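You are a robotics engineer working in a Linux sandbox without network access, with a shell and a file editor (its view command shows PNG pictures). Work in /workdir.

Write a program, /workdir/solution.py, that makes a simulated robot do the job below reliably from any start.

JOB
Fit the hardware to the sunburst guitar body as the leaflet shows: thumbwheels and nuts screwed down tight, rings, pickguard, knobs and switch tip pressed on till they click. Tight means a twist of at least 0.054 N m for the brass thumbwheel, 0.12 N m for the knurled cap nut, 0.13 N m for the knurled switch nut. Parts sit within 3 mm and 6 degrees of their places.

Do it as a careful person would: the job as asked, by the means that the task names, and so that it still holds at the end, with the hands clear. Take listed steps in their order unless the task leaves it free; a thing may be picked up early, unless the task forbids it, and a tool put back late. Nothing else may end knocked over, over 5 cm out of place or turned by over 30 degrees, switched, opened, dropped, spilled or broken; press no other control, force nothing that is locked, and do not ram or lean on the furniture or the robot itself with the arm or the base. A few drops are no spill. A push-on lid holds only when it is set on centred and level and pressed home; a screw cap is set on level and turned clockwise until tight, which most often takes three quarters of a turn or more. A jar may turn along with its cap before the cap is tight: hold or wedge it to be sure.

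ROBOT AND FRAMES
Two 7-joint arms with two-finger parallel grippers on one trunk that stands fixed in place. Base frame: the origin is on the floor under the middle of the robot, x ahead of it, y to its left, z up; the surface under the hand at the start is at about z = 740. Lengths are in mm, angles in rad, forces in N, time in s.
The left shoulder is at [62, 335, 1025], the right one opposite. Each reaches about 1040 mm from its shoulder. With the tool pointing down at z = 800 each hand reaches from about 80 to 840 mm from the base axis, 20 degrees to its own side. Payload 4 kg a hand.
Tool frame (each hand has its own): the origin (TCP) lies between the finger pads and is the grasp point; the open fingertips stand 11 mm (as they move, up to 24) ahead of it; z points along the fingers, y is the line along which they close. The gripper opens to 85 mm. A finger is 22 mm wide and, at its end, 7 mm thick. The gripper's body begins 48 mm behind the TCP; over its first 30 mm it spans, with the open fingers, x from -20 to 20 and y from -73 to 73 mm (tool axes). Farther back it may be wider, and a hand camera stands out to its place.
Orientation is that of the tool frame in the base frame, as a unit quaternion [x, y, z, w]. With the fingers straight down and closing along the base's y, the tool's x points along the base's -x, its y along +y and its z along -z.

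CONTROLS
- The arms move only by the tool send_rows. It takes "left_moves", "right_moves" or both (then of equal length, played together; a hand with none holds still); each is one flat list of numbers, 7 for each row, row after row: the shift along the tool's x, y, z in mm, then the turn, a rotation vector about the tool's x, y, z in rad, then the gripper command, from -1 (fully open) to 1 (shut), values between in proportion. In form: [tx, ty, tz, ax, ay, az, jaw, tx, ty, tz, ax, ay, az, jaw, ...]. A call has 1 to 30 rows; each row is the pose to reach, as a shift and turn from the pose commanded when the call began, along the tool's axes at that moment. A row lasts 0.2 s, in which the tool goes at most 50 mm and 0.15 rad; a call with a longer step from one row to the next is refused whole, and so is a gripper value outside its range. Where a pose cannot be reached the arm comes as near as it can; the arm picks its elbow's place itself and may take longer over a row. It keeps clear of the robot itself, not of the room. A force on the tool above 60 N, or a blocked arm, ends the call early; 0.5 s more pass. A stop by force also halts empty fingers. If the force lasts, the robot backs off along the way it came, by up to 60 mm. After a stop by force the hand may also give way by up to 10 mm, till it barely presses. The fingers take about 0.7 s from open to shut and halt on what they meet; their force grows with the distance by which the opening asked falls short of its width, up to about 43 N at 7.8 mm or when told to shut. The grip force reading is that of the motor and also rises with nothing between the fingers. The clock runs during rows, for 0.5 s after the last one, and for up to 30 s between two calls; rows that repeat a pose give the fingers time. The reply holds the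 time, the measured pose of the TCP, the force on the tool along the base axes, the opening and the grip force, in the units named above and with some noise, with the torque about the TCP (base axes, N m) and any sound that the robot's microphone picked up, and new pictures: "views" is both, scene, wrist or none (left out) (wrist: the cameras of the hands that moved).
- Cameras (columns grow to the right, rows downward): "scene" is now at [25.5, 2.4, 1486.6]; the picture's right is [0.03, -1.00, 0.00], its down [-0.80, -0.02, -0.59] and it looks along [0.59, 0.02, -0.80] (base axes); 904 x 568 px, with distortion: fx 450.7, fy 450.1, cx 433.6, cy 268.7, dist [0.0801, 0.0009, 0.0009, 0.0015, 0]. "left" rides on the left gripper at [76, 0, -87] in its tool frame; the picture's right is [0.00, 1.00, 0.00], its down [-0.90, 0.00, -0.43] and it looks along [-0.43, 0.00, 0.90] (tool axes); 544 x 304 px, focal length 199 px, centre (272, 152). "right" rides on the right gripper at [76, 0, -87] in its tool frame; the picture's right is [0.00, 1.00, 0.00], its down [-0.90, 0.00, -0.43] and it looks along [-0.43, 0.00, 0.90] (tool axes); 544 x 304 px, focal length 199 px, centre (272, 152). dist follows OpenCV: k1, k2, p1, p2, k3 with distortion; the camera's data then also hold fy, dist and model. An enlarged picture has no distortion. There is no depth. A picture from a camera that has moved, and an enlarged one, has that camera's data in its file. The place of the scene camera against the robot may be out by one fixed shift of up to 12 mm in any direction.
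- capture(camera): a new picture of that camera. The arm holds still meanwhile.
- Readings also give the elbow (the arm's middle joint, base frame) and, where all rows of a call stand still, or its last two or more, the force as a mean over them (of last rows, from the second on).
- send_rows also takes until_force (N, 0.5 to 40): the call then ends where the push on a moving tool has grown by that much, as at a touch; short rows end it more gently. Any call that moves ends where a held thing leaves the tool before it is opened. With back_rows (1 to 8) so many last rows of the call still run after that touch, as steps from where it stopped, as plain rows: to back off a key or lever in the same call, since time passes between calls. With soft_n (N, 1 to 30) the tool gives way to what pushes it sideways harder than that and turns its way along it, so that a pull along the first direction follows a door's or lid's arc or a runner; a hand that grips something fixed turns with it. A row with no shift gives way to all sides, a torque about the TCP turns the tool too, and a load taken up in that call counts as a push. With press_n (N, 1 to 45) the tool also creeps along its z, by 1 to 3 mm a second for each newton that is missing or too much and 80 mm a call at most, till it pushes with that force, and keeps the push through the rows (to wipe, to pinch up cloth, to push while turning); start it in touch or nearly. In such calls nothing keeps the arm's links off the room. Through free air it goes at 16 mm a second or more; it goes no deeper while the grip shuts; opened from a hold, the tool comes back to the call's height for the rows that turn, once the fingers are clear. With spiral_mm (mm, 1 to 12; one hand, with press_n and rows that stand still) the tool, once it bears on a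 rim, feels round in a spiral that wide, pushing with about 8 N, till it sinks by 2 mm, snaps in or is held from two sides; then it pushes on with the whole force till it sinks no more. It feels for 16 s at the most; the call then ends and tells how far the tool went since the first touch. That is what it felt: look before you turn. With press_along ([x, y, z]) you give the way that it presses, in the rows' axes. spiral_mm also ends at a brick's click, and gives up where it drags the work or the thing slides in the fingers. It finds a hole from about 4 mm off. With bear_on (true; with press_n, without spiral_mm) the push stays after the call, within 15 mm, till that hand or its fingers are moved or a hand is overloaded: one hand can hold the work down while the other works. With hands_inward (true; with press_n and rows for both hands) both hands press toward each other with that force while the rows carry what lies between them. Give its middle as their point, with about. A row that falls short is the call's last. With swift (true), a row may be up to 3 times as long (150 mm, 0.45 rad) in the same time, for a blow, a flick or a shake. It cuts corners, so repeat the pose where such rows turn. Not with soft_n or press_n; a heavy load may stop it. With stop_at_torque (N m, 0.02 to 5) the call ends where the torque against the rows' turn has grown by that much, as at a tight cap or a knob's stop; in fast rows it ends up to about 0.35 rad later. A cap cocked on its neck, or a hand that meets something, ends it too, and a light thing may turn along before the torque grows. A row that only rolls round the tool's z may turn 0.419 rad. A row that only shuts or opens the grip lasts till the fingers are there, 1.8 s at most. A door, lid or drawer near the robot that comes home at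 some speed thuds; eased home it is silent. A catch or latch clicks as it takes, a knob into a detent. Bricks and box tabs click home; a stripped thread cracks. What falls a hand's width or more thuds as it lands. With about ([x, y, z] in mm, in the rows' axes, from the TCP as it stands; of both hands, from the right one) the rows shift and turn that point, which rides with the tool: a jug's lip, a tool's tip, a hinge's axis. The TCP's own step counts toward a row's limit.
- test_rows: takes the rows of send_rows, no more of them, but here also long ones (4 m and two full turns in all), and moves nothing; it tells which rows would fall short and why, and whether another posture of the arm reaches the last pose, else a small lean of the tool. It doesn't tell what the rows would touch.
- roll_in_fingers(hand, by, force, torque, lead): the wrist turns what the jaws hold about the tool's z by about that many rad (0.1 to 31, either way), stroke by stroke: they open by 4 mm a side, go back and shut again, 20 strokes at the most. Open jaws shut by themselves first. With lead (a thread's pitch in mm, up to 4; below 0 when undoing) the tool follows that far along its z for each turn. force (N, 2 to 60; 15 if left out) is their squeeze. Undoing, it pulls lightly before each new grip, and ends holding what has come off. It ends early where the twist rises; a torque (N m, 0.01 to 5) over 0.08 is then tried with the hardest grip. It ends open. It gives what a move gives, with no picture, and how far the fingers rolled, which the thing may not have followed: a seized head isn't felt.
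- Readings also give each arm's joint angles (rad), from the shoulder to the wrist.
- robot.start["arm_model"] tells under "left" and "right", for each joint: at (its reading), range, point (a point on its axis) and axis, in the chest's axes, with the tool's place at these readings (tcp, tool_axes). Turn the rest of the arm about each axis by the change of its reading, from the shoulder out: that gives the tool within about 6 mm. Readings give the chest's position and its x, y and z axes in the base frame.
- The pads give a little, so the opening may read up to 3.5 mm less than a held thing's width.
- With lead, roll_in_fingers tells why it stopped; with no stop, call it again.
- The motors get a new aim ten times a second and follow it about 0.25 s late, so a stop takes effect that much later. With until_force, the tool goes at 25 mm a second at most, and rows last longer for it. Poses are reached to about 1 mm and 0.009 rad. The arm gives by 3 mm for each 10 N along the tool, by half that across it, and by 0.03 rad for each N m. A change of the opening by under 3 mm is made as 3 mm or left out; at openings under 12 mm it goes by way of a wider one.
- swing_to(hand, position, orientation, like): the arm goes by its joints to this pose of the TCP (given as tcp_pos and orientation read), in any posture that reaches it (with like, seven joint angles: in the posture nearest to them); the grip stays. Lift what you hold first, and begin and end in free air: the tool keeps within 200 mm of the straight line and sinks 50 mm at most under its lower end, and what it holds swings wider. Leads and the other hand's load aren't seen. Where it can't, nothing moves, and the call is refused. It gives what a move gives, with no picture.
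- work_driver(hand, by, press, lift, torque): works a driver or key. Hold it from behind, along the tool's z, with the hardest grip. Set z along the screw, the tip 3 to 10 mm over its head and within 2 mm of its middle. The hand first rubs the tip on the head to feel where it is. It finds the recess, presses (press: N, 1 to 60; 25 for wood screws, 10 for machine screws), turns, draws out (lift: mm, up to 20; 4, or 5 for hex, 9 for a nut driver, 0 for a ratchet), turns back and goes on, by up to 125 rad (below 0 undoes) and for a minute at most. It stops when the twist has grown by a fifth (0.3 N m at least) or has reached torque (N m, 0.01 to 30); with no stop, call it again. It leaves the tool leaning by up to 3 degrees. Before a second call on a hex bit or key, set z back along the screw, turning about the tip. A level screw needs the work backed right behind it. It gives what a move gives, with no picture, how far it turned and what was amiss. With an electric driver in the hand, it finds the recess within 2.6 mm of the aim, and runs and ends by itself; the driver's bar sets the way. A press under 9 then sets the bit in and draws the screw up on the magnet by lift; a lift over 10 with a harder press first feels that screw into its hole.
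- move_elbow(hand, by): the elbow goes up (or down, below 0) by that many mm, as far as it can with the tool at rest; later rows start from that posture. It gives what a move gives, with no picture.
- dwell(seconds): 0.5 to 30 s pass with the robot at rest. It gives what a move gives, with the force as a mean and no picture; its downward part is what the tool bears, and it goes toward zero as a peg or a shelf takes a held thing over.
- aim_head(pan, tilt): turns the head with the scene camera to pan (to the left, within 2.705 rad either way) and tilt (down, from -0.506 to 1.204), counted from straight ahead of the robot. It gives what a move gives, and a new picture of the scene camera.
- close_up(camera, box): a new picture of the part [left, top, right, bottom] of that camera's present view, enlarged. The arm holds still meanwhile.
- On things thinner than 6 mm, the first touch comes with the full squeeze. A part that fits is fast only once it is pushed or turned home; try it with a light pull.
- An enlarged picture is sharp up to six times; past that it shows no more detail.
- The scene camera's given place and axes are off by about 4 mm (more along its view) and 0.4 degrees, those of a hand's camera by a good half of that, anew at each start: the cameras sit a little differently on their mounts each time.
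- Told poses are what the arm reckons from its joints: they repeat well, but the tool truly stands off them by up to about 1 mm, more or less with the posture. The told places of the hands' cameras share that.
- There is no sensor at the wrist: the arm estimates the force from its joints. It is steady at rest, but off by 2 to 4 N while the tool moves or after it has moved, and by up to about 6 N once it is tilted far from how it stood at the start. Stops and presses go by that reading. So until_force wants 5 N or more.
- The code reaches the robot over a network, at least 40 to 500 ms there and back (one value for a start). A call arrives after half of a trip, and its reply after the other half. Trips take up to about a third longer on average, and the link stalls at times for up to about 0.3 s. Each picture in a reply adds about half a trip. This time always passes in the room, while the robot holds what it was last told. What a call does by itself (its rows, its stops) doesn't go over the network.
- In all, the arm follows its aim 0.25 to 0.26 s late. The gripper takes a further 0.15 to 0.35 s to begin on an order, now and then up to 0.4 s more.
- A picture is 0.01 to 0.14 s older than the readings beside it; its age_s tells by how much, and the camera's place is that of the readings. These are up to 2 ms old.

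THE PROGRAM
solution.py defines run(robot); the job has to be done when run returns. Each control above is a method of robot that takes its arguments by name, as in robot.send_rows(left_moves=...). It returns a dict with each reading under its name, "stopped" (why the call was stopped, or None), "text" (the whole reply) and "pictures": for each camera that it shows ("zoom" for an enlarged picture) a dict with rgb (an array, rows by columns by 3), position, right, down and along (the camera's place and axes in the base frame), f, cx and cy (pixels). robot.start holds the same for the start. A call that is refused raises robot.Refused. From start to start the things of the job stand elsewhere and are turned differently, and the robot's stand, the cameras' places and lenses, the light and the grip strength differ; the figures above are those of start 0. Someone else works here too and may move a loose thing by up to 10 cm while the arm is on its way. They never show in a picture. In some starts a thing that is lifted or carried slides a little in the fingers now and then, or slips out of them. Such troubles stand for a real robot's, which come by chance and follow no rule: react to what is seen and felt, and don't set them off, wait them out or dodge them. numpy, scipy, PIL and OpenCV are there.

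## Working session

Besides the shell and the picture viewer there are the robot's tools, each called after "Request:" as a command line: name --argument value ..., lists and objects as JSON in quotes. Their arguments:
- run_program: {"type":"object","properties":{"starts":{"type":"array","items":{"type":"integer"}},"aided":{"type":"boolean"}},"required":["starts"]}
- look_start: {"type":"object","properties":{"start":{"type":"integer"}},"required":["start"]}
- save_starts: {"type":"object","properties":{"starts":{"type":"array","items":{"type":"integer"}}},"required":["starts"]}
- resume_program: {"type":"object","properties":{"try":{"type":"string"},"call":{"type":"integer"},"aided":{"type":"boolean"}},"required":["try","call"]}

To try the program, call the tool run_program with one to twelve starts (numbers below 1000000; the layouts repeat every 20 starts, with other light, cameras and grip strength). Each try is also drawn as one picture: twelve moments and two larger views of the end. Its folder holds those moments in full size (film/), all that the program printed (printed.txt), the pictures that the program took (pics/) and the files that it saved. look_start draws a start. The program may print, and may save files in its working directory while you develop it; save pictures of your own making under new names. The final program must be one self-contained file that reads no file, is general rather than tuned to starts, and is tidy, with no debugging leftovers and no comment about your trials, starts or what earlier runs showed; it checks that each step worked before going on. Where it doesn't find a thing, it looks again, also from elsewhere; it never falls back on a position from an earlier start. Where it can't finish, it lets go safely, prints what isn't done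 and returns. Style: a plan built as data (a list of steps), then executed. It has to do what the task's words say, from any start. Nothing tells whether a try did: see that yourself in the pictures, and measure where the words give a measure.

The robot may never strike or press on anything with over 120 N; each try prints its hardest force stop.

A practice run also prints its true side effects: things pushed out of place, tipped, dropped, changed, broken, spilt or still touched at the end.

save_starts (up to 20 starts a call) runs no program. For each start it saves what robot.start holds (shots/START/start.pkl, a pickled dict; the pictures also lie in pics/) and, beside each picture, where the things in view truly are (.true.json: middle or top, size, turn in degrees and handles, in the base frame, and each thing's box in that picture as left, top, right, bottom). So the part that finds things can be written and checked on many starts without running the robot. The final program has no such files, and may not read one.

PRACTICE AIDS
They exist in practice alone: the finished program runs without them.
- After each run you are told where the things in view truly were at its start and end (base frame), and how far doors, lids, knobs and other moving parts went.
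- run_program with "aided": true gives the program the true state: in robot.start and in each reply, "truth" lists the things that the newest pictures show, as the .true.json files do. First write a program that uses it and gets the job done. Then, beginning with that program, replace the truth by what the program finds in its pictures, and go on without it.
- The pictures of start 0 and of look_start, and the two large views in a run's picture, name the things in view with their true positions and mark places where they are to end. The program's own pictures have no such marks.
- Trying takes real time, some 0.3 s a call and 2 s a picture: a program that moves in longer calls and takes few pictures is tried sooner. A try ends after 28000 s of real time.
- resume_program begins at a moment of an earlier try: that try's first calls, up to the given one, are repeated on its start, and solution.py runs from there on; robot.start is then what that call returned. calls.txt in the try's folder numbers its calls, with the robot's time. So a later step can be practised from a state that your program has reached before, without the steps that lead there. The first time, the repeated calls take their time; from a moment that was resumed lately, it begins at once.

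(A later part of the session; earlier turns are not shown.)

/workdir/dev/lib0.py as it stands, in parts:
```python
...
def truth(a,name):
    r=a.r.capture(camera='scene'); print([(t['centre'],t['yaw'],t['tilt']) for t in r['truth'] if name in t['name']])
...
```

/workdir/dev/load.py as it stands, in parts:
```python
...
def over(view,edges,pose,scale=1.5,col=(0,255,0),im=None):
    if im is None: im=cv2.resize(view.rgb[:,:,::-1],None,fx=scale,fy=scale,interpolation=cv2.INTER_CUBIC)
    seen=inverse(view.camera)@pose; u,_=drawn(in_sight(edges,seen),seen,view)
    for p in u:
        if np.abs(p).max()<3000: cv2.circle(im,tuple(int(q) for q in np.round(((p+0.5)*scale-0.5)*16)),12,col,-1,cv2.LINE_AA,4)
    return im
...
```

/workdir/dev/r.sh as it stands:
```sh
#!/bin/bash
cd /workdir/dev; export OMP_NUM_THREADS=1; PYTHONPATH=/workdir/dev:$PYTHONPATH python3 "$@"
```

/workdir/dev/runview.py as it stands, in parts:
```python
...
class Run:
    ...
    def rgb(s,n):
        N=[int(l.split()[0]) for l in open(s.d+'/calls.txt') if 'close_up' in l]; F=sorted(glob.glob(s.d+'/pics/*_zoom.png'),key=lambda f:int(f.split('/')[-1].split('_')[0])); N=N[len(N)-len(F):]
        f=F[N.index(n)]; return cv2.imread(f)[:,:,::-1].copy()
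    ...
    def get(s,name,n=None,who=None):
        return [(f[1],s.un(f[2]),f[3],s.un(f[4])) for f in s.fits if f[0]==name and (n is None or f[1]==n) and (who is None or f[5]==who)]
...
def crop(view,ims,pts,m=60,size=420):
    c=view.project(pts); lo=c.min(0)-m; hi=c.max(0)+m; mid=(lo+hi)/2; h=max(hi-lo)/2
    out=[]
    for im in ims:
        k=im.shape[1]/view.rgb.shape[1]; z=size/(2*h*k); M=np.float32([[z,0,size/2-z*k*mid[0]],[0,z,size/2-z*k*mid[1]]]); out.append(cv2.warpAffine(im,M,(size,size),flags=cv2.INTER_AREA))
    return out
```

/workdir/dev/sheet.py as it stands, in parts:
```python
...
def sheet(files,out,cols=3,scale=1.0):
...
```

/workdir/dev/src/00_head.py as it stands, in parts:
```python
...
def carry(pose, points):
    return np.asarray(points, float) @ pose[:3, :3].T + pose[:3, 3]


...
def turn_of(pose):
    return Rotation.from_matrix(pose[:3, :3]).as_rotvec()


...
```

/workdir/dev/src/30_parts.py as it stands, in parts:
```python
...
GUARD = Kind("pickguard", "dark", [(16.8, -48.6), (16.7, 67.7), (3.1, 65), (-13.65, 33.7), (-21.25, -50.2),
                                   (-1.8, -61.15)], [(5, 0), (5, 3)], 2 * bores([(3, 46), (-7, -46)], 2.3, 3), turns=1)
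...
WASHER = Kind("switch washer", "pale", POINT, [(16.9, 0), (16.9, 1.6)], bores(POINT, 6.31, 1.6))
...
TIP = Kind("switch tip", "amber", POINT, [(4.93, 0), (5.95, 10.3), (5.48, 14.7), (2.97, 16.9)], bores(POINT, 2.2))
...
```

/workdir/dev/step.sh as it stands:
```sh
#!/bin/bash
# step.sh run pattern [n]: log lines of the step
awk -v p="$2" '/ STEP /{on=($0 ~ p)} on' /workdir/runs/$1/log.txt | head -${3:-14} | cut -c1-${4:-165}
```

```bash
cd /workdir; cat > /tmp/a.py <<'E'
from runview import *
ims=[]
for name,ns in (('019_start2',(492,506,520)),('019_start5',(501,515))):
    R=Run(name)
    for n in ns:
        _,a,k,r=R.get('locate',n)[0]
        print(name,n,np.degrees(turn_of(r[0])), [t for m in (n,n-1,n-2) for t in R.truth.get(m,[]) if 'guard' in t['name']][:1])
        v=a[1][0]
        ims+=crop(v,[v.rgb[:,:,::-1].copy()],carry(r[0],GUARD.shell),40,500)
    first=min(R.truth); print([t for m in sorted(R.truth)[:10] for t in R.truth[m] if 'guard' in t['name']][:1])
sheet(ims,'/tmp/s.png',3,1)
E
dev/r.sh /tmp/a.py
```

```text
019_start2 492 [-0.02  4.58  3.73] [{'name': 'black pickguard', 'centre': [653.0, 336.0, 757.0], 'size': [140.0, 48.0, 3.0], 'yaw': -86.0, 'tilt': 0, 'foot_top_z': [756.0, 759.0]}]
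019_start2 506 [-0.05  0.    3.37] [{'name': 'black pickguard', 'centre': [631.0, 335.0, 757.0], 'size': [140.0, 48.0, 3.0], 'yaw': -86.0, 'tilt': 0, 'foot_top_z': [756.0, 759.0]}]
019_start2 520 [ -0.05 -18.74   6.23] [{'name': 'black pickguard', 'centre': [618.0, 334.0, 755.0], 'size': [140.0, 48.0, 3.0], 'yaw': -84.0, 'tilt': 15, 'foot_top_z': [747.0, 763.0]}]
[{'name': 'black pickguard', 'centre': [653.0, 336.0, 757.0], 'size': [140.0, 48.0, 3.0], 'yaw': -86.0, 'tilt': 0, 'foot_top_z': [756.0, 759.0]}]
019_start5 501 [-0.68 -5.22 -0.18] [{'name': 'black pickguard', 'centre': [676.0, 222.0, 757.0], 'size': [140.0, 48.0, 3.0], 'yaw': -90.0, 'tilt': 0, 'foot_top_z': [756.0, 759.0]}]
019_start5 515 [-0.09  0.04  3.65] [{'name': 'black pickguard', 'centre': [698.0, 222.0, 757.0], 'size': [140.0, 48.0, 3.0], 'yaw': -86.0, 'tilt': 0, 'foot_top_z': [756.0, 759.0]}]
[{'name': 'black pickguard', 'centre': [676.0, 222.0, 757.0], 'size': [140.0, 48.0, 3.0], 'yaw': -90.0, 'tilt': 0, 'foot_top_z': [756.0, 759.0]}]Traceback (most recent call last):
  File "/tmp/a.py", line 11, in <module>
    sheet(ims,'/tmp/s.png',3,1)
    ~~~~~^^^^^^^^^^^^^^^^^^^^^^
  File "/workdir/dev/sheet.py", line 9, in sheet
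    im=im.copy(); cv2.putText(im,name,(4,14),0,0.45,(0,0,0),3); cv2.putText(im,name,(4,14),0,0.45,(0,255,255),1); ims.append(im)
                  ~~~~~~~~~~~^^^^^^^^^^^^^^^^^^^^^^^^^^^^^^^^^
cv2.error: OpenCV(4.12.0) :-1: error: (-5:Bad argument) in function 'putText'
> Overload resolution failed:
>  - Can't convert object to 'str' for 'text'
>  - Can't convert object to 'str' for 'text'
```

View /tmp/s.png

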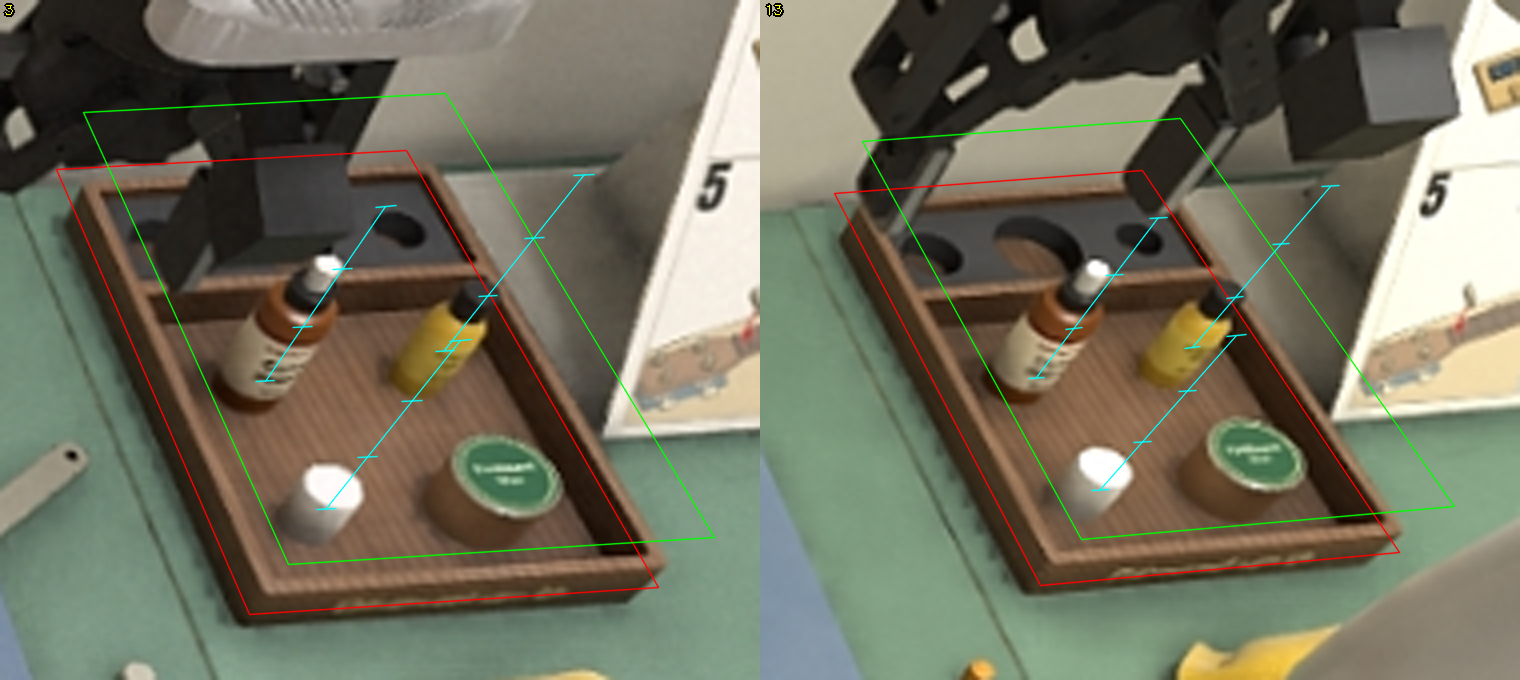

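```bash
cd /workdir; cat dev/sheet.py; cat > /tmp/a.py <<'E'
from runview import *
ims=[]
for name,ns in (('019_start2',(492,506,520)),('019_start5',(501,))):
    R=Run(name)
    for n in ns:
        _,a,k,r=R.get('locate',n)[0]
        for v in a[1][:2 if n in (492,501) else 1]:
            c=crop(v,[over(v,GUARD.edges,r[0],1.5)],carry(r[0],GUARD.shell),25,500)
            ims+=[(f'{name} {n}',c[0])]
sheet([(b,a) for a,b in ims] if 0 else ims,'/tmp/s.png',3,1)
E
dev/r.sh /tmp/a.py
```

```text
import sys, cv2, numpy as np, os
def sheet(files,out,cols=3,scale=1.0):
    ims=[]
    for f in files:
        im=cv2.imread(f) if isinstance(f,str) else f[1]
        if im is None: continue
        name=os.path.basename(f)[:-4] if isinstance(f,str) else f[0]
        if scale!=1: im=cv2.resize(im,None,fx=scale,fy=scale,interpolation=cv2.INTER_AREA if scale<1 else cv2.INTER_CUBIC)
        im=im.copy(); cv2.putText(im,name,(4,14),0,0.45,(0,0,0),3); cv2.putText(im,name,(4,14),0,0.45,(0,255,255),1); ims.append(im)
    h=max(i.shape[0] for i in ims); w=max(i.shape[1] for i in ims)
    W=np.zeros((h*((len(ims)+cols-1)//cols),w*cols,3),np.uint8)
    for k,i in enumerate(ims): W[k//cols*h:k//cols*h+i.shape[0],k%cols*w:k%cols*w+i.shape[1]]=i
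    cv2.imwrite(out,W)
if __name__=='__main__':
    sheet(sys.argv[4:],sys.argv[1],int(sys.argv[2]),float(sys.argv[3]))
```

View /tmp/s.png

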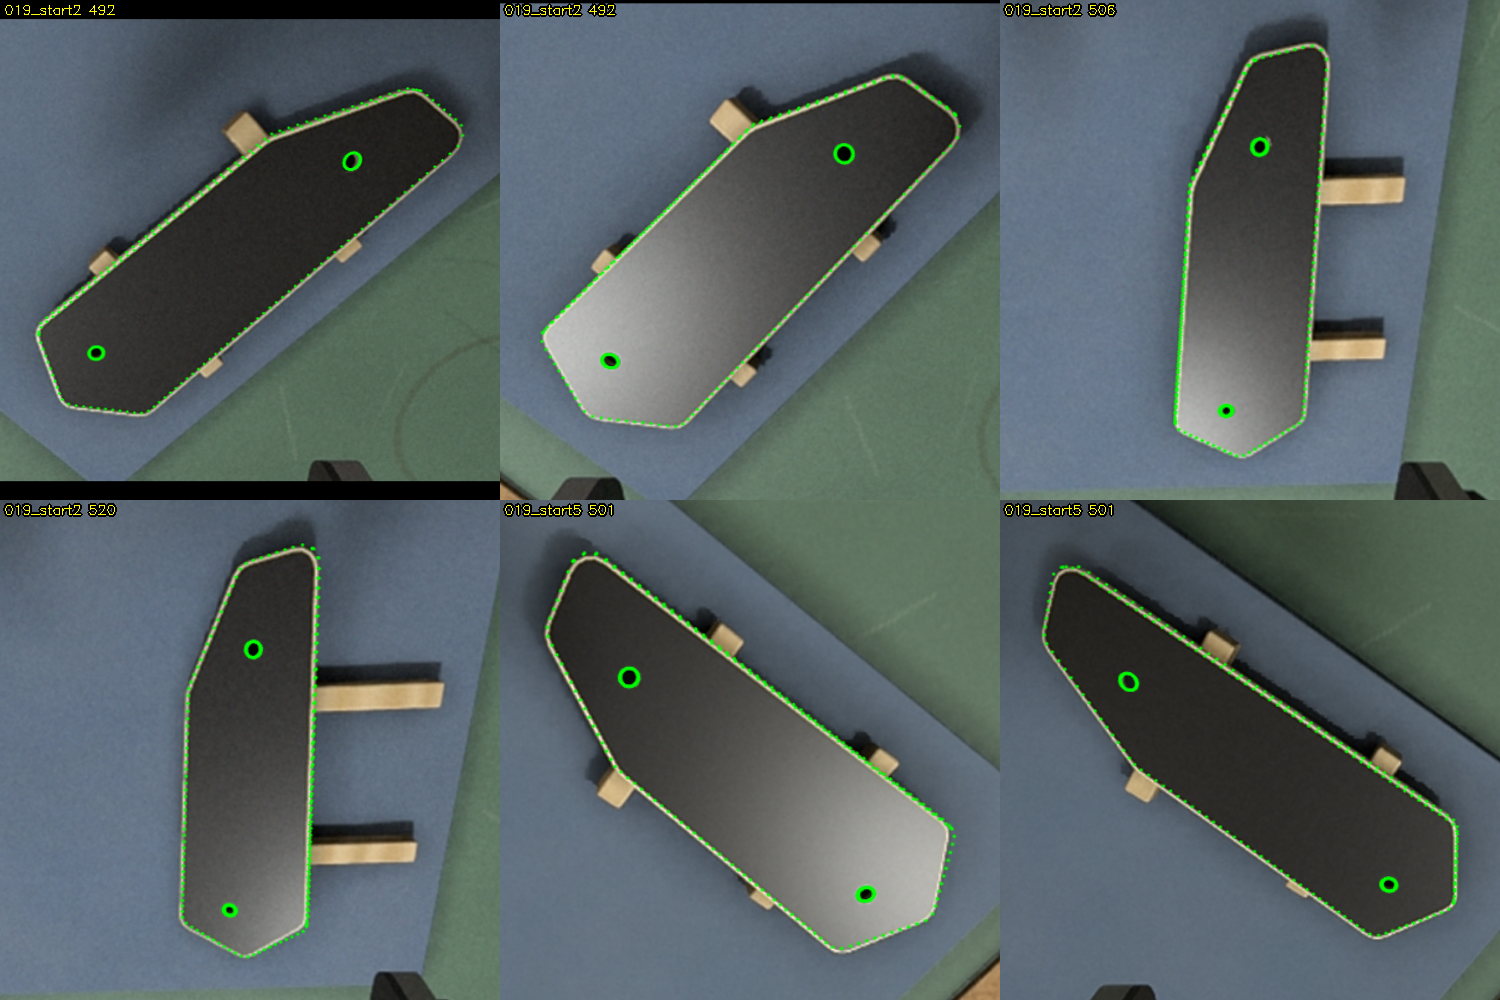

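```bash
cd /workdir; for s in 5 1 3 17 19; do echo "== $s"; dev/step.sh 019_start$s "washer" 24 170; done
```

```text
== 5
[689 1916s] STEP switch washer (85.8, -115) real 3284
[696 1928s]    locate switch washer [ 559.8 -425.3  755.5] t0 off [ 3. -0.  0.] sup 0.87 5s
[696 1928s]    plan direct right cost 0.03 w 34/4 tips [ 0.  -0.  -1.3] pitch 0 pick tilt 0 4s
[699 1938s]    pick shift [ 0.08 -0.18 -0.  ] turn [ 0. -0.  0.] sup 0.75
[702 1946s] !! TROUBLE the fingers did not close on the switch washer
[710 1962s]    locate switch washer [ 558.7 -422.6  759.7] t36 off [-1.  3.  4.] sup 0.77 6s
[710 1962s]    plan direct right cost 0.79 w 34/4 tips [0.  8.  1.9] pitch 18 pick tilt 19 3s
[713 1974s]    pick shift [-1.74  1.   -0.06] turn [0. 0. 0.] sup 0.86
[716 1982s] !! TROUBLE the fingers did not close on the switch washer
[724 1998s]    locate switch washer [ 559.9 -423.3  759.2] t38 off [ 1. -1. -0.] sup 0.82 3s
[724 1998s]    plan direct right cost 0.84 w 34/4 tips [-0.  -8.   1.9] pitch 18 pick tilt 20 4s
[727 2011s]    pick shift [-0.38 -1.11 -0.12] turn [0.  0.1 0. ] sup 0.59
[730 2019s] !! TROUBLE the fingers did not close on the switch washer
[739 2039s]    locate switch washer [ 568.5 -428.6  765.4] t90 off [10. -5.  6.] sup 0.49 3s
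[743 2050s]    locate switch washer [ 570.2 -427.8  764. ] t89 off [10. -5.  4.] sup 0.43 9s
[743 2050s]    locate switch nut [ 561.8 -429.2  748.3] t0 off [ 2. -6. -9.] sup 0.46 1s
[743 2050s]    locate cap nut [ 561.4 -429.6  746.7] t5 off [ 1. -7. -7.] sup 0.42 1s
[743 2050s]    plan direct right cost 1.79 w 34/4 tips [-0.  -5.2  7. ] pitch 55 pick tilt 34 25s
[746 2082s]    pick shift [1.18 1.46 0.07] turn [-0. -0. -0.] sup 0.43
[756 2105s]    insert shift [ 2.11  1.87 -0.2 ] turn [-0.  0.  0.] sup 0.49
[757 2105s]    refit_held d [-0.22  0.21  0.  ] turn [0. 0. 0.] sup 0.34 0s
[762 2119s]     r until7 [ 635.4 -278.3  808.5] F [-1.6, -2.7, -0.7] w 31.20 el 1214 
[769 2132s]    inspect shift [ 0.3   0.03 -0.23] turn [ 0.1 -0.1 -0. ] sup 0.65
== 1
[676 1720s] STEP switch washer (85.8, -115) real 2931
[683 1730s]    locate switch washer [ 610.7 -425.1  755.4] t0 off [ 1. -2.  0.] sup 0.71 10s
[683 1730s]    plan direct right cost 0.02 w 34/4 tips [ 0.  -0.  -1.3] pitch 0 pick tilt 0 6s
[686 1738s]    pick shift [ 0.07 -0.05  0.04] turn [0. 0. 0.] sup 0.77
[695 1755s]    insert shift [-0.06 -0.36  0.16] turn [-0.  0. -0.] sup 0.59
[696 1755s]    refit_held d [ 0.27 -0.5   0.  ] turn [ 0. -0. -0.] sup 0.61 1s
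[701 1769s]     r until7 [ 690.2 -265.   810.7] F [0.1, 0.7, -0.8] w 32.60 el 1257 
[708 1779s]    inspect shift [-0.1  -0.49  0.24] turn [ 0.1  0.1 -0. ] sup 0.72
== 3
[770 1843s] STEP switch washer (85.8, -115) real 3468
[777 1852s]    locate switch washer [ 459.9 -274.4  755. ] t0 off [ 3.  0. -0.] sup 0.80 3s
[777 1852s]    plan direct right cost 0.02 w 34/4 tips [ 0.  -0.  -1.3] pitch 0 pick tilt 0 2s
[780 1861s]    pick shift [-0.13 -0.27  0.03] turn [0. 0. 0.] sup 0.73
[789 1876s]    insert shift [1.62 1.23 0.62] turn [ 0.  0. -0.] sup 0.54
[790 1876s]    refit_held d [-0.27 -1.73 -1.69] turn [-0.  -0.1  0. ] sup 0.61 1s
[795 1888s]     r until7 [ 538.  -111.9  815.7] F [1.6, -1.7, 0.6] w 32.80 el 1331 
[796 1906s]     r press9 [ 536.1 -114.8  809.1] F [1.9, -2.7, 9.4] w 31.20 el 1332 ['the right : [-2.4, -2.2, -4.7]']
[803 1915s]    inspect shift [-1.57 -0.95 -0.63] turn [-0.1 -0.2  0. ] sup 0.67
== 17
[795 1949s] STEP switch washer (85.8, -115) real 3755
[802 1959s]    locate switch washer [ 668.5 -429.1  756.2] t1 off [3. 2. 1.] sup 0.78 1s
[802 1959s]    plan direct right cost 0.02 w 34/4 tips [ 0.  -0.  -1.3] pitch 0 pick tilt 1 1s
[805 1965s]    pick shift [-0.02 -0.49 -0.05] turn [-0.  0. -0.] sup 0.72
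[808 1972s] !! TROUBLE the fingers did not close on the switch washer
[816 1986s]    locate switch washer [ 668.4 -428.9  755.4] t0 off [-0.  0. -1.] sup 0.85 3s
[816 1986s]    plan direct right cost 0.02 w 34/4 tips [ 0.  -0.  -1.3] pitch 0 pick tilt 0 1s
[819 1993s]    pick shift [ 0.17 -0.48  0.02] turn [-0.  0.  0.] sup 0.73
[828 2009s]    insert shift [2.33 1.97 0.23] turn [ 0.  0. -0.] sup 0.54
[829 2009s]    refit_held d [ 0.14 -0.37 -0.  ] turn [ 0. -0.  0.] sup 0.65 0s
[830 2012s]     r  [ 740.  -263.   855.7] F [0.5, -0.3, 2.9] w 0.00 el 1217 ['stop 3 : the held thing left the tool; the commanded pose is']
[830 2012s] !! TROUBLE the switch washer slipped from the fingers
[835 2018s]    spot_parts washe[ 159 -129] 3s
[840 2031s]    locate switch washer [ 819.2 -294.6  758.2] t80 off [  6. -17.  16.] sup 0.56 8s
[844 2043s]    locate switch washer [ 818.6 -295.7  755.7] t80 off [  6. -18.  13.] sup 0.52 28s
[844 2043s]    locate switch nut [ 806.3 -283.1  740. ] t0 off [-6. -5.  0.] sup 0.17 3s
[844 2043s]    locate cap nut [ 808.2 -296.7  740. ] t0 off [ -4. -19.   3.] sup 0.17 2s
[844 2043s]    plan direct right cost 1.84 w 34/4 tips [-0.  -5.2  7. ] pitch 55 pick tilt 25 12s
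[847 2077s]    pick shift [-0.73 -3.48 -0.05] turn [-0.  0. -0.] sup 0.24
[847 2077s] !! TROUBLE the switch washer is no longer where it was
[855 2091s]    locate switch washer [ 818.4 -315.1  756.4] t81 off [ -0. -19.   1.] sup 0.66 3s
[859 2099s]    locate switch washer [ 818.3 -314.6  756. ] t81 off [ -0. -19.   0.] sup 0.57 6s
[859 2099s]    locate switch nut [ 806.2 -282.9  740. ] t0 off [-12.  13. -13.] sup 0.14 1s
[859 2099s]    locate cap nut [ 808.3 -298.5  740. ] t0 off [-10.  -3. -10.] sup 0.12 1s
== 19
[670 1592s] STEP switch washer (85.8, -115) real 2840
[677 1603s]    locate switch washer [ 560.3 -274.9  755.3] t0 off [2. 0. 0.] sup 0.81 6s
[677 1603s]    plan direct right cost 0.02 w 34/4 tips [ 0.  -0.  -1.3] pitch 0 pick tilt 0 9s
[680 1611s]    pick shift [ 0.05 -0.42  0.01] turn [-0. -0. -0.] sup 0.75
[683 1618s] !! TROUBLE the fingers did not close on the switch washer
[691 1632s]    locate switch washer [ 563.1 -272.8  759.1] t37 off [3. 2. 4.] sup 0.76 11s
[691 1632s]    plan direct right cost 0.64 w 34/4 tips [ 0.   0.1 -0.6] pitch 6 pick tilt 31 10s
[694 1643s]    pick shift [ 0.45  1.11 -0.06] turn [ 0. -0. -0.] sup 0.85
[697 1650s] !! TROUBLE the fingers did not close on the switch washer
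[705 1664s]    locate switch washer [ 561.5 -274.2  757.8] t29 off [-2. -1. -1.] sup 0.78 10s
[705 1664s]    plan direct right cost 0.61 w 34/4 tips [-0.  -8.  -0.6] pitch 0 pick tilt 29 11s
[708 1674s]    pick shift [-0.62 -0.57  0.09] turn [-0.  0.  0.] sup 0.67
[717 1690s]    insert shift [ 1.07  1.12 -0.66] turn [-0. -0.  0.] sup 0.56
[718 1690s]    refit_held d [-0.18  0.5  -0.39] turn [-2.7  0.1 -0. ] sup 0.59 2s
[723 1702s]     r until7 [ 632.8 -121.7  810.2] F [0.9, -1.9, 0.3] w 31.90 el 1284 
[730 1711s]    inspect shift [ 0.63  0.25 -0.19] turn [ 0.   0.1 -0. ] sup 0.64
```

```bash
cd /workdir; sed -n 803,809p runs/019_start17/calls.txt | cut -c1-300; cat > /tmp/a.py <<'E'
from runview import *
ims=[]
for name,ns in (('019_start5',(696,710,724,739)),('019_start19',(691,)),('019_start17',(802,840))):
    R=Run(name)
    for n in ns:
        _,a,k,r=R.get('locate',n)[0]
        print(name,n,[t for m in (n,n-1,n-2) for t in R.truth.get(m,[]) if 'washer' in t['name']][:1])
        for v in a[1][:2 if n in (696,) else 1]:
            c=crop(v,[over(v,WASHER.edges[::3],r[0],1.5)],carry(r[0],WASHER.shell),60,400)
            ims+=[(f'{name} {n}',c[0])]
sheet(ims,'/tmp/s.png',4,1)
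E
dev/r.sh /tmp/a.py
```

```text
803 1963.3 s send_rows
804 1964.8 s send_rows
805 1964.9 s close_up
806 1966.6 s send_rows
807 1970.0 s send_rows
808 1971.6 s send_rows
809 1973.3 s send_rows
019_start5 696 [{'name': 'switch washer', 'centre': [560.0, -425.0, 756.0], 'size': [34.0, 34.0, 2.0], 'yaw': -90.0, 'tilt': 0, 'foot_top_z': [755.0, 757.0]}]
019_start5 710 [{'name': 'switch washer', 'centre': [558.0, -422.0, 759.0], 'size': [34.0, 34.0, 2.0], 'yaw': -97.0, 'tilt': 35, 'foot_top_z': [744.0, 773.0]}]
019_start5 724 [{'name': 'switch washer', 'centre': [560.0, -423.0, 759.0], 'size': [34.0, 34.0, 2.0], 'yaw': -98.0, 'tilt': 35, 'foot_top_z': [744.0, 773.0]}]
019_start5 739 [{'name': 'switch washer', 'centre': [571.0, -426.0, 764.0], 'size': [34.0, 34.0, 2.0], 'yaw': -64.0, 'tilt': 82, 'foot_top_z': [742.0, 786.0]}]
019_start19 691 [{'name': 'switch washer', 'centre': [563.0, -272.0, 759.0], 'size': [34.0, 34.0, 2.0], 'yaw': -83.0, 'tilt': 35, 'foot_top_z': [744.0, 773.0]}]
019_start17 802 [{'name': 'switch washer', 'centre': [669.0, -429.0, 756.0], 'size': [34.0, 34.0, 2.0], 'yaw': -91.0, 'tilt': 0, 'foot_top_z': [755.0, 757.0]}]
019_start17 840 [{'name': 'switch washer', 'centre': [808.0, -86.0, 744.0], 'size': [34.0, 34.0, 2.0], 'yaw': 132.0, 'tilt': 0, 'foot_top_z': [743.0, 745.0]}]
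```

View /tmp/s.png

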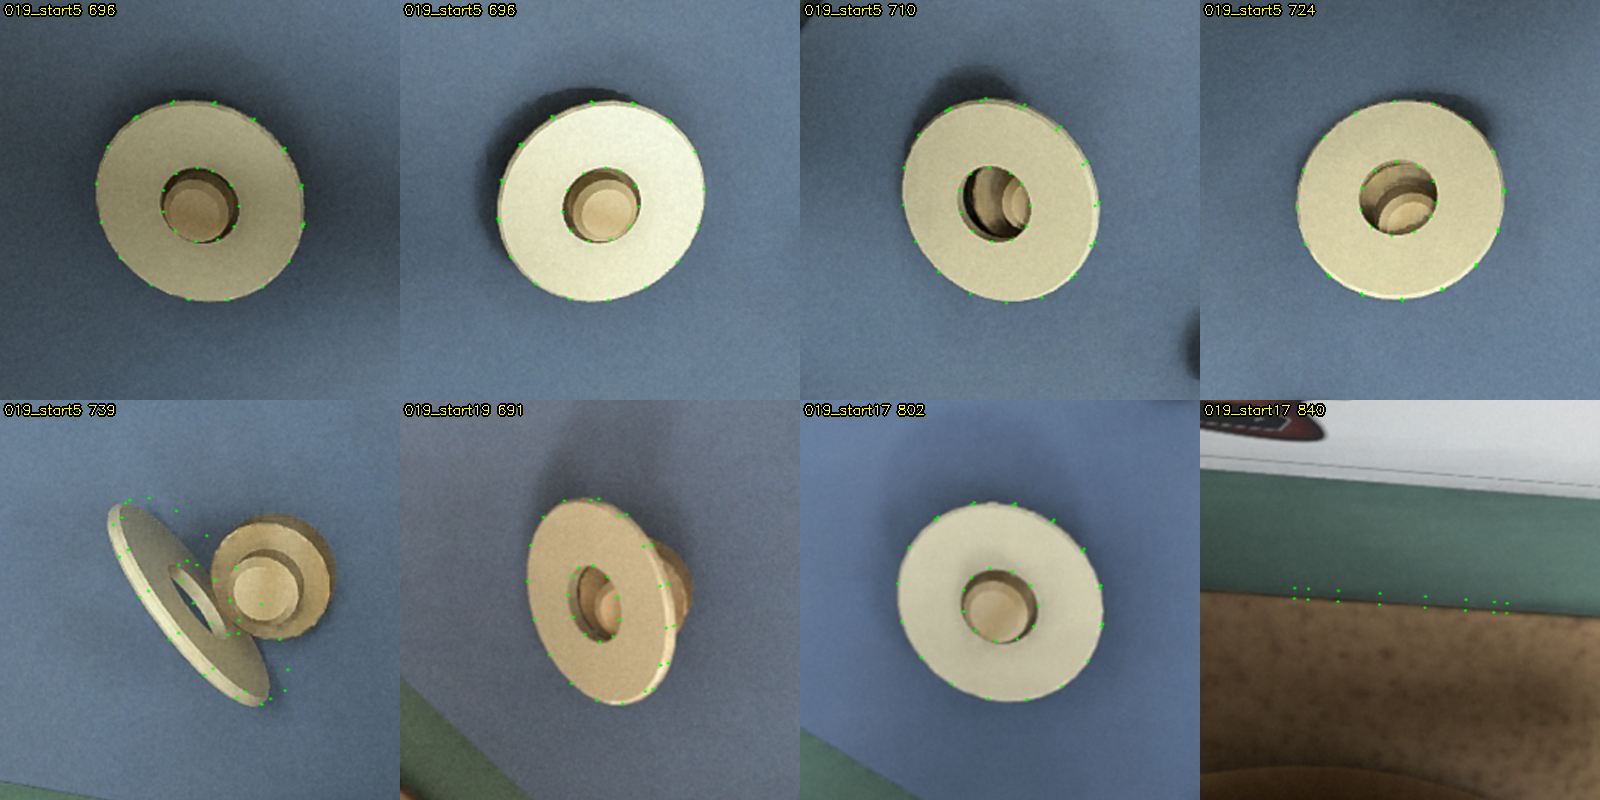

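```bash
cd /workdir; for s in 5 1 3 19; do echo "== $s"; dev/step.sh 019_start$s "switch tip" 34 170; done
```

```text
== 5
[831 2351s] STEP switch tip (85.8, -115) real 4037
[839 2367s]    locate switch tip [ 384.8 -432.4  739.7] t0 off [ 1. -2. -0.] sup 0.81 2s
[839 2367s]    plan direct right cost 0.12 w 12/4 tips [ 0.  -4.   5.3] pitch 0 pick tilt 0 1s
[842 2377s]    pick shift [-0.64 -0.12  0.12] turn [ 0.  0. -0.] sup 0.74
[851 2398s]    insert shift [-1.05 -1.13  0.59] turn [ 0.  0. -0.] sup 0.62
[852 2398s]    refit_held d [ 0.2  -0.51  0.  ] turn [ 0.  -0.1 -0. ] sup 0.65 0s
[857 2409s]     r until7 [ 640.1 -269.3  838. ] F [-1.8, -3.0, 3.6] w 11.70 el 1306 
[864 2420s]    inspect shift [-0.73  0.16  6.52] turn [-0.2 -0.7  0. ] sup 0.66
[870 2437s]     r until30 [ 638.3 -265.9  840.7] F [-1.5, -1.9, 8.7] w 0.00 el 1309 ['heard: snap']
[876 2447s]    inspect shift [-0.03  0.06 -3.27] turn [-0.2 -0.2 -0. ] sup 0.84
[879 2454s] END left 0 real 4201
== 1
[768 1994s] STEP switch tip (85.8, -115) real 3451
[776 2008s]    locate switch tip [ 449.4 -466.1  746.9] t87 off [ 2. -6. -9.] sup 0.43 7s
[780 2019s]    locate switch tip [ 452.3 -454.1  740. ] t0 off [-2.  0. -8.] sup 0.33 12s
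[783 2033s]    spot_parts tip[ 133 -152] 2s
[787 2044s]    locate switch tip [ 715.5 -303.1  751. ] t110 off [-14.  -3.  -2.] sup 0.41 15s
[791 2062s]    locate switch tip [ 721.7 -282.3  754.2] t117 off [-8. 19. -0.] sup 0.30 36s
[794 2095s]    spot_parts tip[ 94 403] 3s
[798 2108s]    locate switch tip [700.5 248.8 754.4] t87 off [ 6.  3. -2.] sup 0.21 3s
[802 2118s]    locate switch tip [700.2 248.6 753.1] t89 off [ 5.  3. -3.] sup 0.20 7s
[805 2129s]    spot_parts tip[ 95 348] 3s
[809 2141s]    locate switch tip [706.2 195.4 754.4] t83 off [10.  5. -1.] sup 0.33 3s
[813 2151s]    locate switch tip [700.4 195.7 753.6] t89 off [ 4.  5. -3.] sup 0.22 5s
[816 2161s]    spot_parts tip[ 129 -175] 2s
[820 2172s]    locate switch tip [ 738.1 -335.8  801.1] t69 off [  5. -20.  54.] sup 0.37 10s
[824 2188s]    locate switch tip [ 726.4 -321.3  793.3] t105 off [ 0. -1. 41.] sup 0.29 34s
[830 2233s]    spot_parts tip[-149 -306] 3s
[834 2244s]    locate switch tip [ 453.  -461.5  746.7] t84 off [ 1.  2. -9.] sup 0.40 7s
[838 2256s]    locate switch tip [ 460.6 -461.4  752.7] t78 off [-2.  1. -2.] sup 0.44 9s
[838 2256s]    plan direct left cost 1.54 w 12/4 tips [-0.  -2.5  6.7] pitch 35 pick tilt 43 9s
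[844 2293s]    pick shift [-2.49  2.49 -0.57] turn [-0.  -0.1 -0. ] sup 0.31
[854 2314s]    insert shift [-2.62 -1.14 -0.56] turn [ 0. -0.  0.] sup 0.66
[855 2314s]    refit_held d [ 0.16 -0.32 -1.47] turn [-6.2  0.2 -0. ] sup 0.67 1s
[860 2324s]     l until7 [ 674.  -252.4  835.8] F [-1.1, 2.4, 7.3] w 10.20 el 1205 
[861 2331s]     l press9 [ 672.2 -248.   834.1] F [-1.5, 1.2, 2.1] w 0.00 el 1210 ['the left : [-1.5, 4.4, -0.7]', 'stop 8 : the held thing left the tool; the commanded p
[861 2331s] !! TROUBLE the switch tip slipped from the fingers
[869 2349s]    inspect shift [ 0.38 -0.03  0.45] turn [0.5 0.7 0. ] sup 0.65
[875 2365s]     r until30 [ 688.6 -265.2  841.7] F [-6.2, 0.9, 16.3] w 0.00 el 1270 ['heard: snap']
[881 2373s]    inspect shift [ 0.49  0.02 -3.13] turn [0.1 0.3 0. ] sup 0.69
[884 2380s] END left 0 real 4095
== 3
[866 2110s] STEP switch tip (85.8, -115) real 4047
[874 2123s]    locate switch tip [ 347.4 -404.7  752.3] t86 off [ 3. -1. -4.] sup 0.64 4s
[878 2133s]    locate switch tip [ 347.4 -404.6  752.4] t85 off [ 3. -1. -3.] sup 0.58 10s
[878 2133s]    plan direct right cost 1.71 w 12/4 tips [0.  1.4 9.9] pitch 78 pick tilt 7 13s
[881 2160s]    pick shift [ 0.04  0.09 -0.02] turn [ 0.   0.1 -0. ] sup 0.72
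[888 2175s] !! TROUBLE no room for the right hand
[891 2181s]    refit_held d [-0.07 -0.43  0.  ] turn [0. 0. 0.] sup 0.61 0s
[893 2186s]     r until6 [ 347.9 -392.   776.3] F [1.4, -0.2, 1.0] w 11.20 el 1389 ['stop 11 : the force on the tool changed by as much as was as']
[901 2199s]    locate switch tip [ 345.4 -393.4  742.3] t13 off [-0.  3. -3.] sup 0.39 4s
[905 2209s]    locate switch tip [ 347.4 -405.5  752.9] t88 off [ 0. -1. -0.] sup 0.52 12s
[905 2209s]    plan direct right cost 1.81 w 12/4 tips [0.  1.4 9.9] pitch 78 pick tilt 10 17s
[908 2244s]    pick shift [-0.25  0.09 -0.32] turn [ 0.1  0.  -0. ] sup 0.51
[915 2259s] !! TROUBLE no room for the right hand
[918 2265s]    refit_held d [-0.33 -0.07 -1.14] turn [ 4.8 -0.5 -0. ] sup 0.57 0s
[920 2270s]     r until6 [ 349.1 -388.   774.1] F [0.8, 0.2, -2.1] w 11.20 el 1380 ['stop 13 : the force on the tool changed by as much as was as']
[928 2283s]    locate switch tip [ 345.5 -392.2  741.7] t13 off [-1.  4. -3.] sup 0.41 5s
[932 2294s]    locate switch tip [ 347.8 -405.   752.2] t87 off [-0.  0. -0.] sup 0.55 13s
[932 2294s]    plan direct right cost 1.81 w 12/4 tips [-0.  -5.2  4. ] pitch 45 pick tilt 42 16s
[935 2329s]    pick shift [0.01 0.01 0.28] turn [0.1 0.  0. ] sup 0.53
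[945 2348s]    insert shift [-1.19 -1.23 -0.34] turn [-0.  0. -0.] sup 0.70
[946 2348s]    refit_held d [ 0.11 -0.37  0.  ] turn [ 0.  0. -0.] sup 0.60 0s
[951 2357s]     r until7 [530.5 -94.  829.5] F [-1.1, 1.1, 3.1] w 11.20 el 1209 
[958 2368s]    inspect shift [-3.19 -2.74 -1.2 ] turn [-0.   0.1 -0. ] sup 0.32
[962 2372s]    locate switch tip [ 536.8 -114.9  785.9] t14 off [ -1.  -0. -20.] sup 0.52 12s
[962 2372s]    plan direct left cost 0.69 w 12/4 tips [0.  0.1 9.5] pitch 12 pick tilt 2 4s
[967 2402s]    pick shift [0.86 0.61 0.08] turn [0. 0. 0.] sup 0.44
[969 2407s] !! TROUBLE the fingers met something over the switch tip
[976 2422s]    locate switch tip [ 537.  -113.9  785.2] t16 off [ 0.  1. -1.] sup 0.48 10s
[980 2438s]    locate switch tip [ 538.5 -105.2  797.4] t123 off [ 0. 17. -1.] sup 0.55 27s
[980 2438s]    plan direct right cost 2.60 w 12/4 tips [0.  1.5 2. ] pitch 65 pick tilt 58 57s
[983 2474s]    pick shift [ 0.09 -0.16  0.21] turn [ 0.  0. -0.] sup 0.52
[988 2484s] !! TROUBLE no room for the right hand
[991 2487s]    refit_held d [-0.11 -0.73  0.  ] turn [ 0. -0. -0.] sup 0.41 1s
[1001 2510s]    locate switch tip [ 536.5 -116.2  784.8] t0 off [  1. -17.   0.] sup 0.49 12s
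== 19
[789 1911s] STEP switch tip (85.8, -115) real 3454
[797 1925s]    locate switch tip [ 597.6 -351.6  752.9] t85 off [ 2. -0. -3.] sup 0.68 3s
[801 1934s]    locate switch tip [ 597.7 -351.7  752.4] t85 off [ 2. -1. -3.] sup 0.61 7s
[801 1934s]    plan direct right cost 1.71 w 12/4 tips [0.  6.1 4.2] pitch 25 pick tilt 60 23s
[804 1965s]    pick shift [0.44 0.   0.26] turn [ 0.1  0.  -0. ] sup 0.68
[814 1985s]    insert shift [-2.   -0.98  0.39] turn [-0. -0.  0.] sup 0.64
[815 1985s]    refit_held d [-0.2   0.51  0.  ] turn [-0.  -0.1 -0. ] sup 0.56 1s
[820 1994s]     r until7 [ 633.5 -100.7  834.9] F [0.3, -1.0, 5.7] w 11.20 el 1243 
[827 2005s]    inspect shift [-1.69  3.97 -0.83] turn [-0.3  0.3 -0. ] sup 0.32
[831 2009s]    locate switch tip [ 636.4 -116.8  785.8] t12 off [  0.   0. -20.] sup 0.57 10s
[831 2009s]    plan direct right cost 0.67 w 12/4 tips [0.  0.1 9.5] pitch 12 pick tilt 1 7s
[834 2030s]    pick shift [0.82 0.35 0.13] turn [ 0.  0. -0.] sup 0.39
[837 2037s] !! TROUBLE the fingers did not close on the switch tip
[845 2052s]    locate switch tip [ 635.2 -118.   786.1] t23 off [ 0. -1. -0.] sup 0.53 10s
[845 2052s]    plan direct right cost 0.97 w 12/4 tips [ 0.   0.  10.2] pitch 12 pick tilt 11 5s
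[848 2071s]    pick shift [ 0.24  0.66 -0.13] turn [-0.   0.1 -0. ] sup 0.47
[851 2077s] !! TROUBLE the fingers did not close on the switch tip
[859 2093s]    locate switch tip [ 635.6 -116.8  785.7] t18 off [-0.  1. -0.] sup 0.51 14s
[859 2093s]    plan direct right cost 0.93 w 12/4 tips [ 0.   0.  10.2] pitch 18 pick tilt 5 4s
[862 2111s]    pick shift [ 0.26 -0.24 -0.05] turn [0.  0.1 0. ] sup 0.61
[865 2118s] !! TROUBLE the fingers did not close on the switch tip
[873 2133s]    locate switch tip [ 635.3 -116.8  786.1] t18 off [-0.  0.  0.] sup 0.54 13s
[873 2133s]    plan direct right cost 0.98 w 12/4 tips [ 0.   0.  10.2] pitch 12 pick tilt 10 5s
[876 2155s]    pick shift [-1.31 -3.58 -0.  ] turn [ 0. -0.  0.] sup 0.34
[879 2162s] !! TROUBLE the fingers did not close on the switch tip
[888 2181s]    locate switch tip [ 639.  -114.7  786.5] t15 off [-0. -1.  1.] sup 0.53 11s
[888 2181s]    plan direct right cost 0.73 w 12/4 tips [ 0.   0.  10.2] pitch 0 pick tilt 15 4s
[891 2201s]    pick shift [-1.09 -1.41  0.12] turn [-0.   0.1 -0. ] sup 0.43
[894 2207s] !! TROUBLE the fingers did not close on the switch tip
[902 2223s]    locate switch tip [ 639.  -114.3  786.5] t16 off [-0.  0. -0.] sup 0.52 10s
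[902 2223s]    plan direct right cost 0.78 w 12/4 tips [ 0.  -0.1  9.5] pitch 6 pick tilt 10 7s
[905 2248s]    pick shift [ 2.89  1.55 -0.09] turn [-0.  0. -0.] sup 0.47
[908 2254s] !! TROUBLE the fingers did not close on the switch tip
[917 2273s]    locate switch tip [ 635.4 -118.   786.2] t22 off [-0.  0. -1.] sup 0.56 11s
```

```bash
cd /workdir; cat > /tmp/a.py <<'E'
from runview import *
ims=[]
def add(R,name,n,vs,pose,m=70):
    for v in vs:
        c=crop(v,[over(v,TIP.edges[::2],pose,1.5)],carry(pose,TIP.shell),m,320)
        ims.append((f'{name[4:]} {n}',c[0]))
for name,ns,held,insp in (('019_start19',(797,),(815,),(827,)),('019_start3',(874,),(946,),(958,)),('019_start1',(776,),(855,),(869,)),('019_start5',(839,),(852,),(864,))):
    R=Run(name)
    for n in ns:
        _,a,k,r=R.get('locate',n)[0]; add(R,name,n,a[1][:2],r[0])
    for n in held:
        _,a,k,r=R.get('refit_held',n)[0]; add(R,name,n,[a[1]],r[0])
    for n in insp:
        _,a,k,r=R.get('search',n,'inspect')[0]; add(R,name,n,a[1],r[0],120)
sheet(ims,'/tmp/s.png',5,1)
E
dev/r.sh /tmp/a.py
```

```text
(no output)
```

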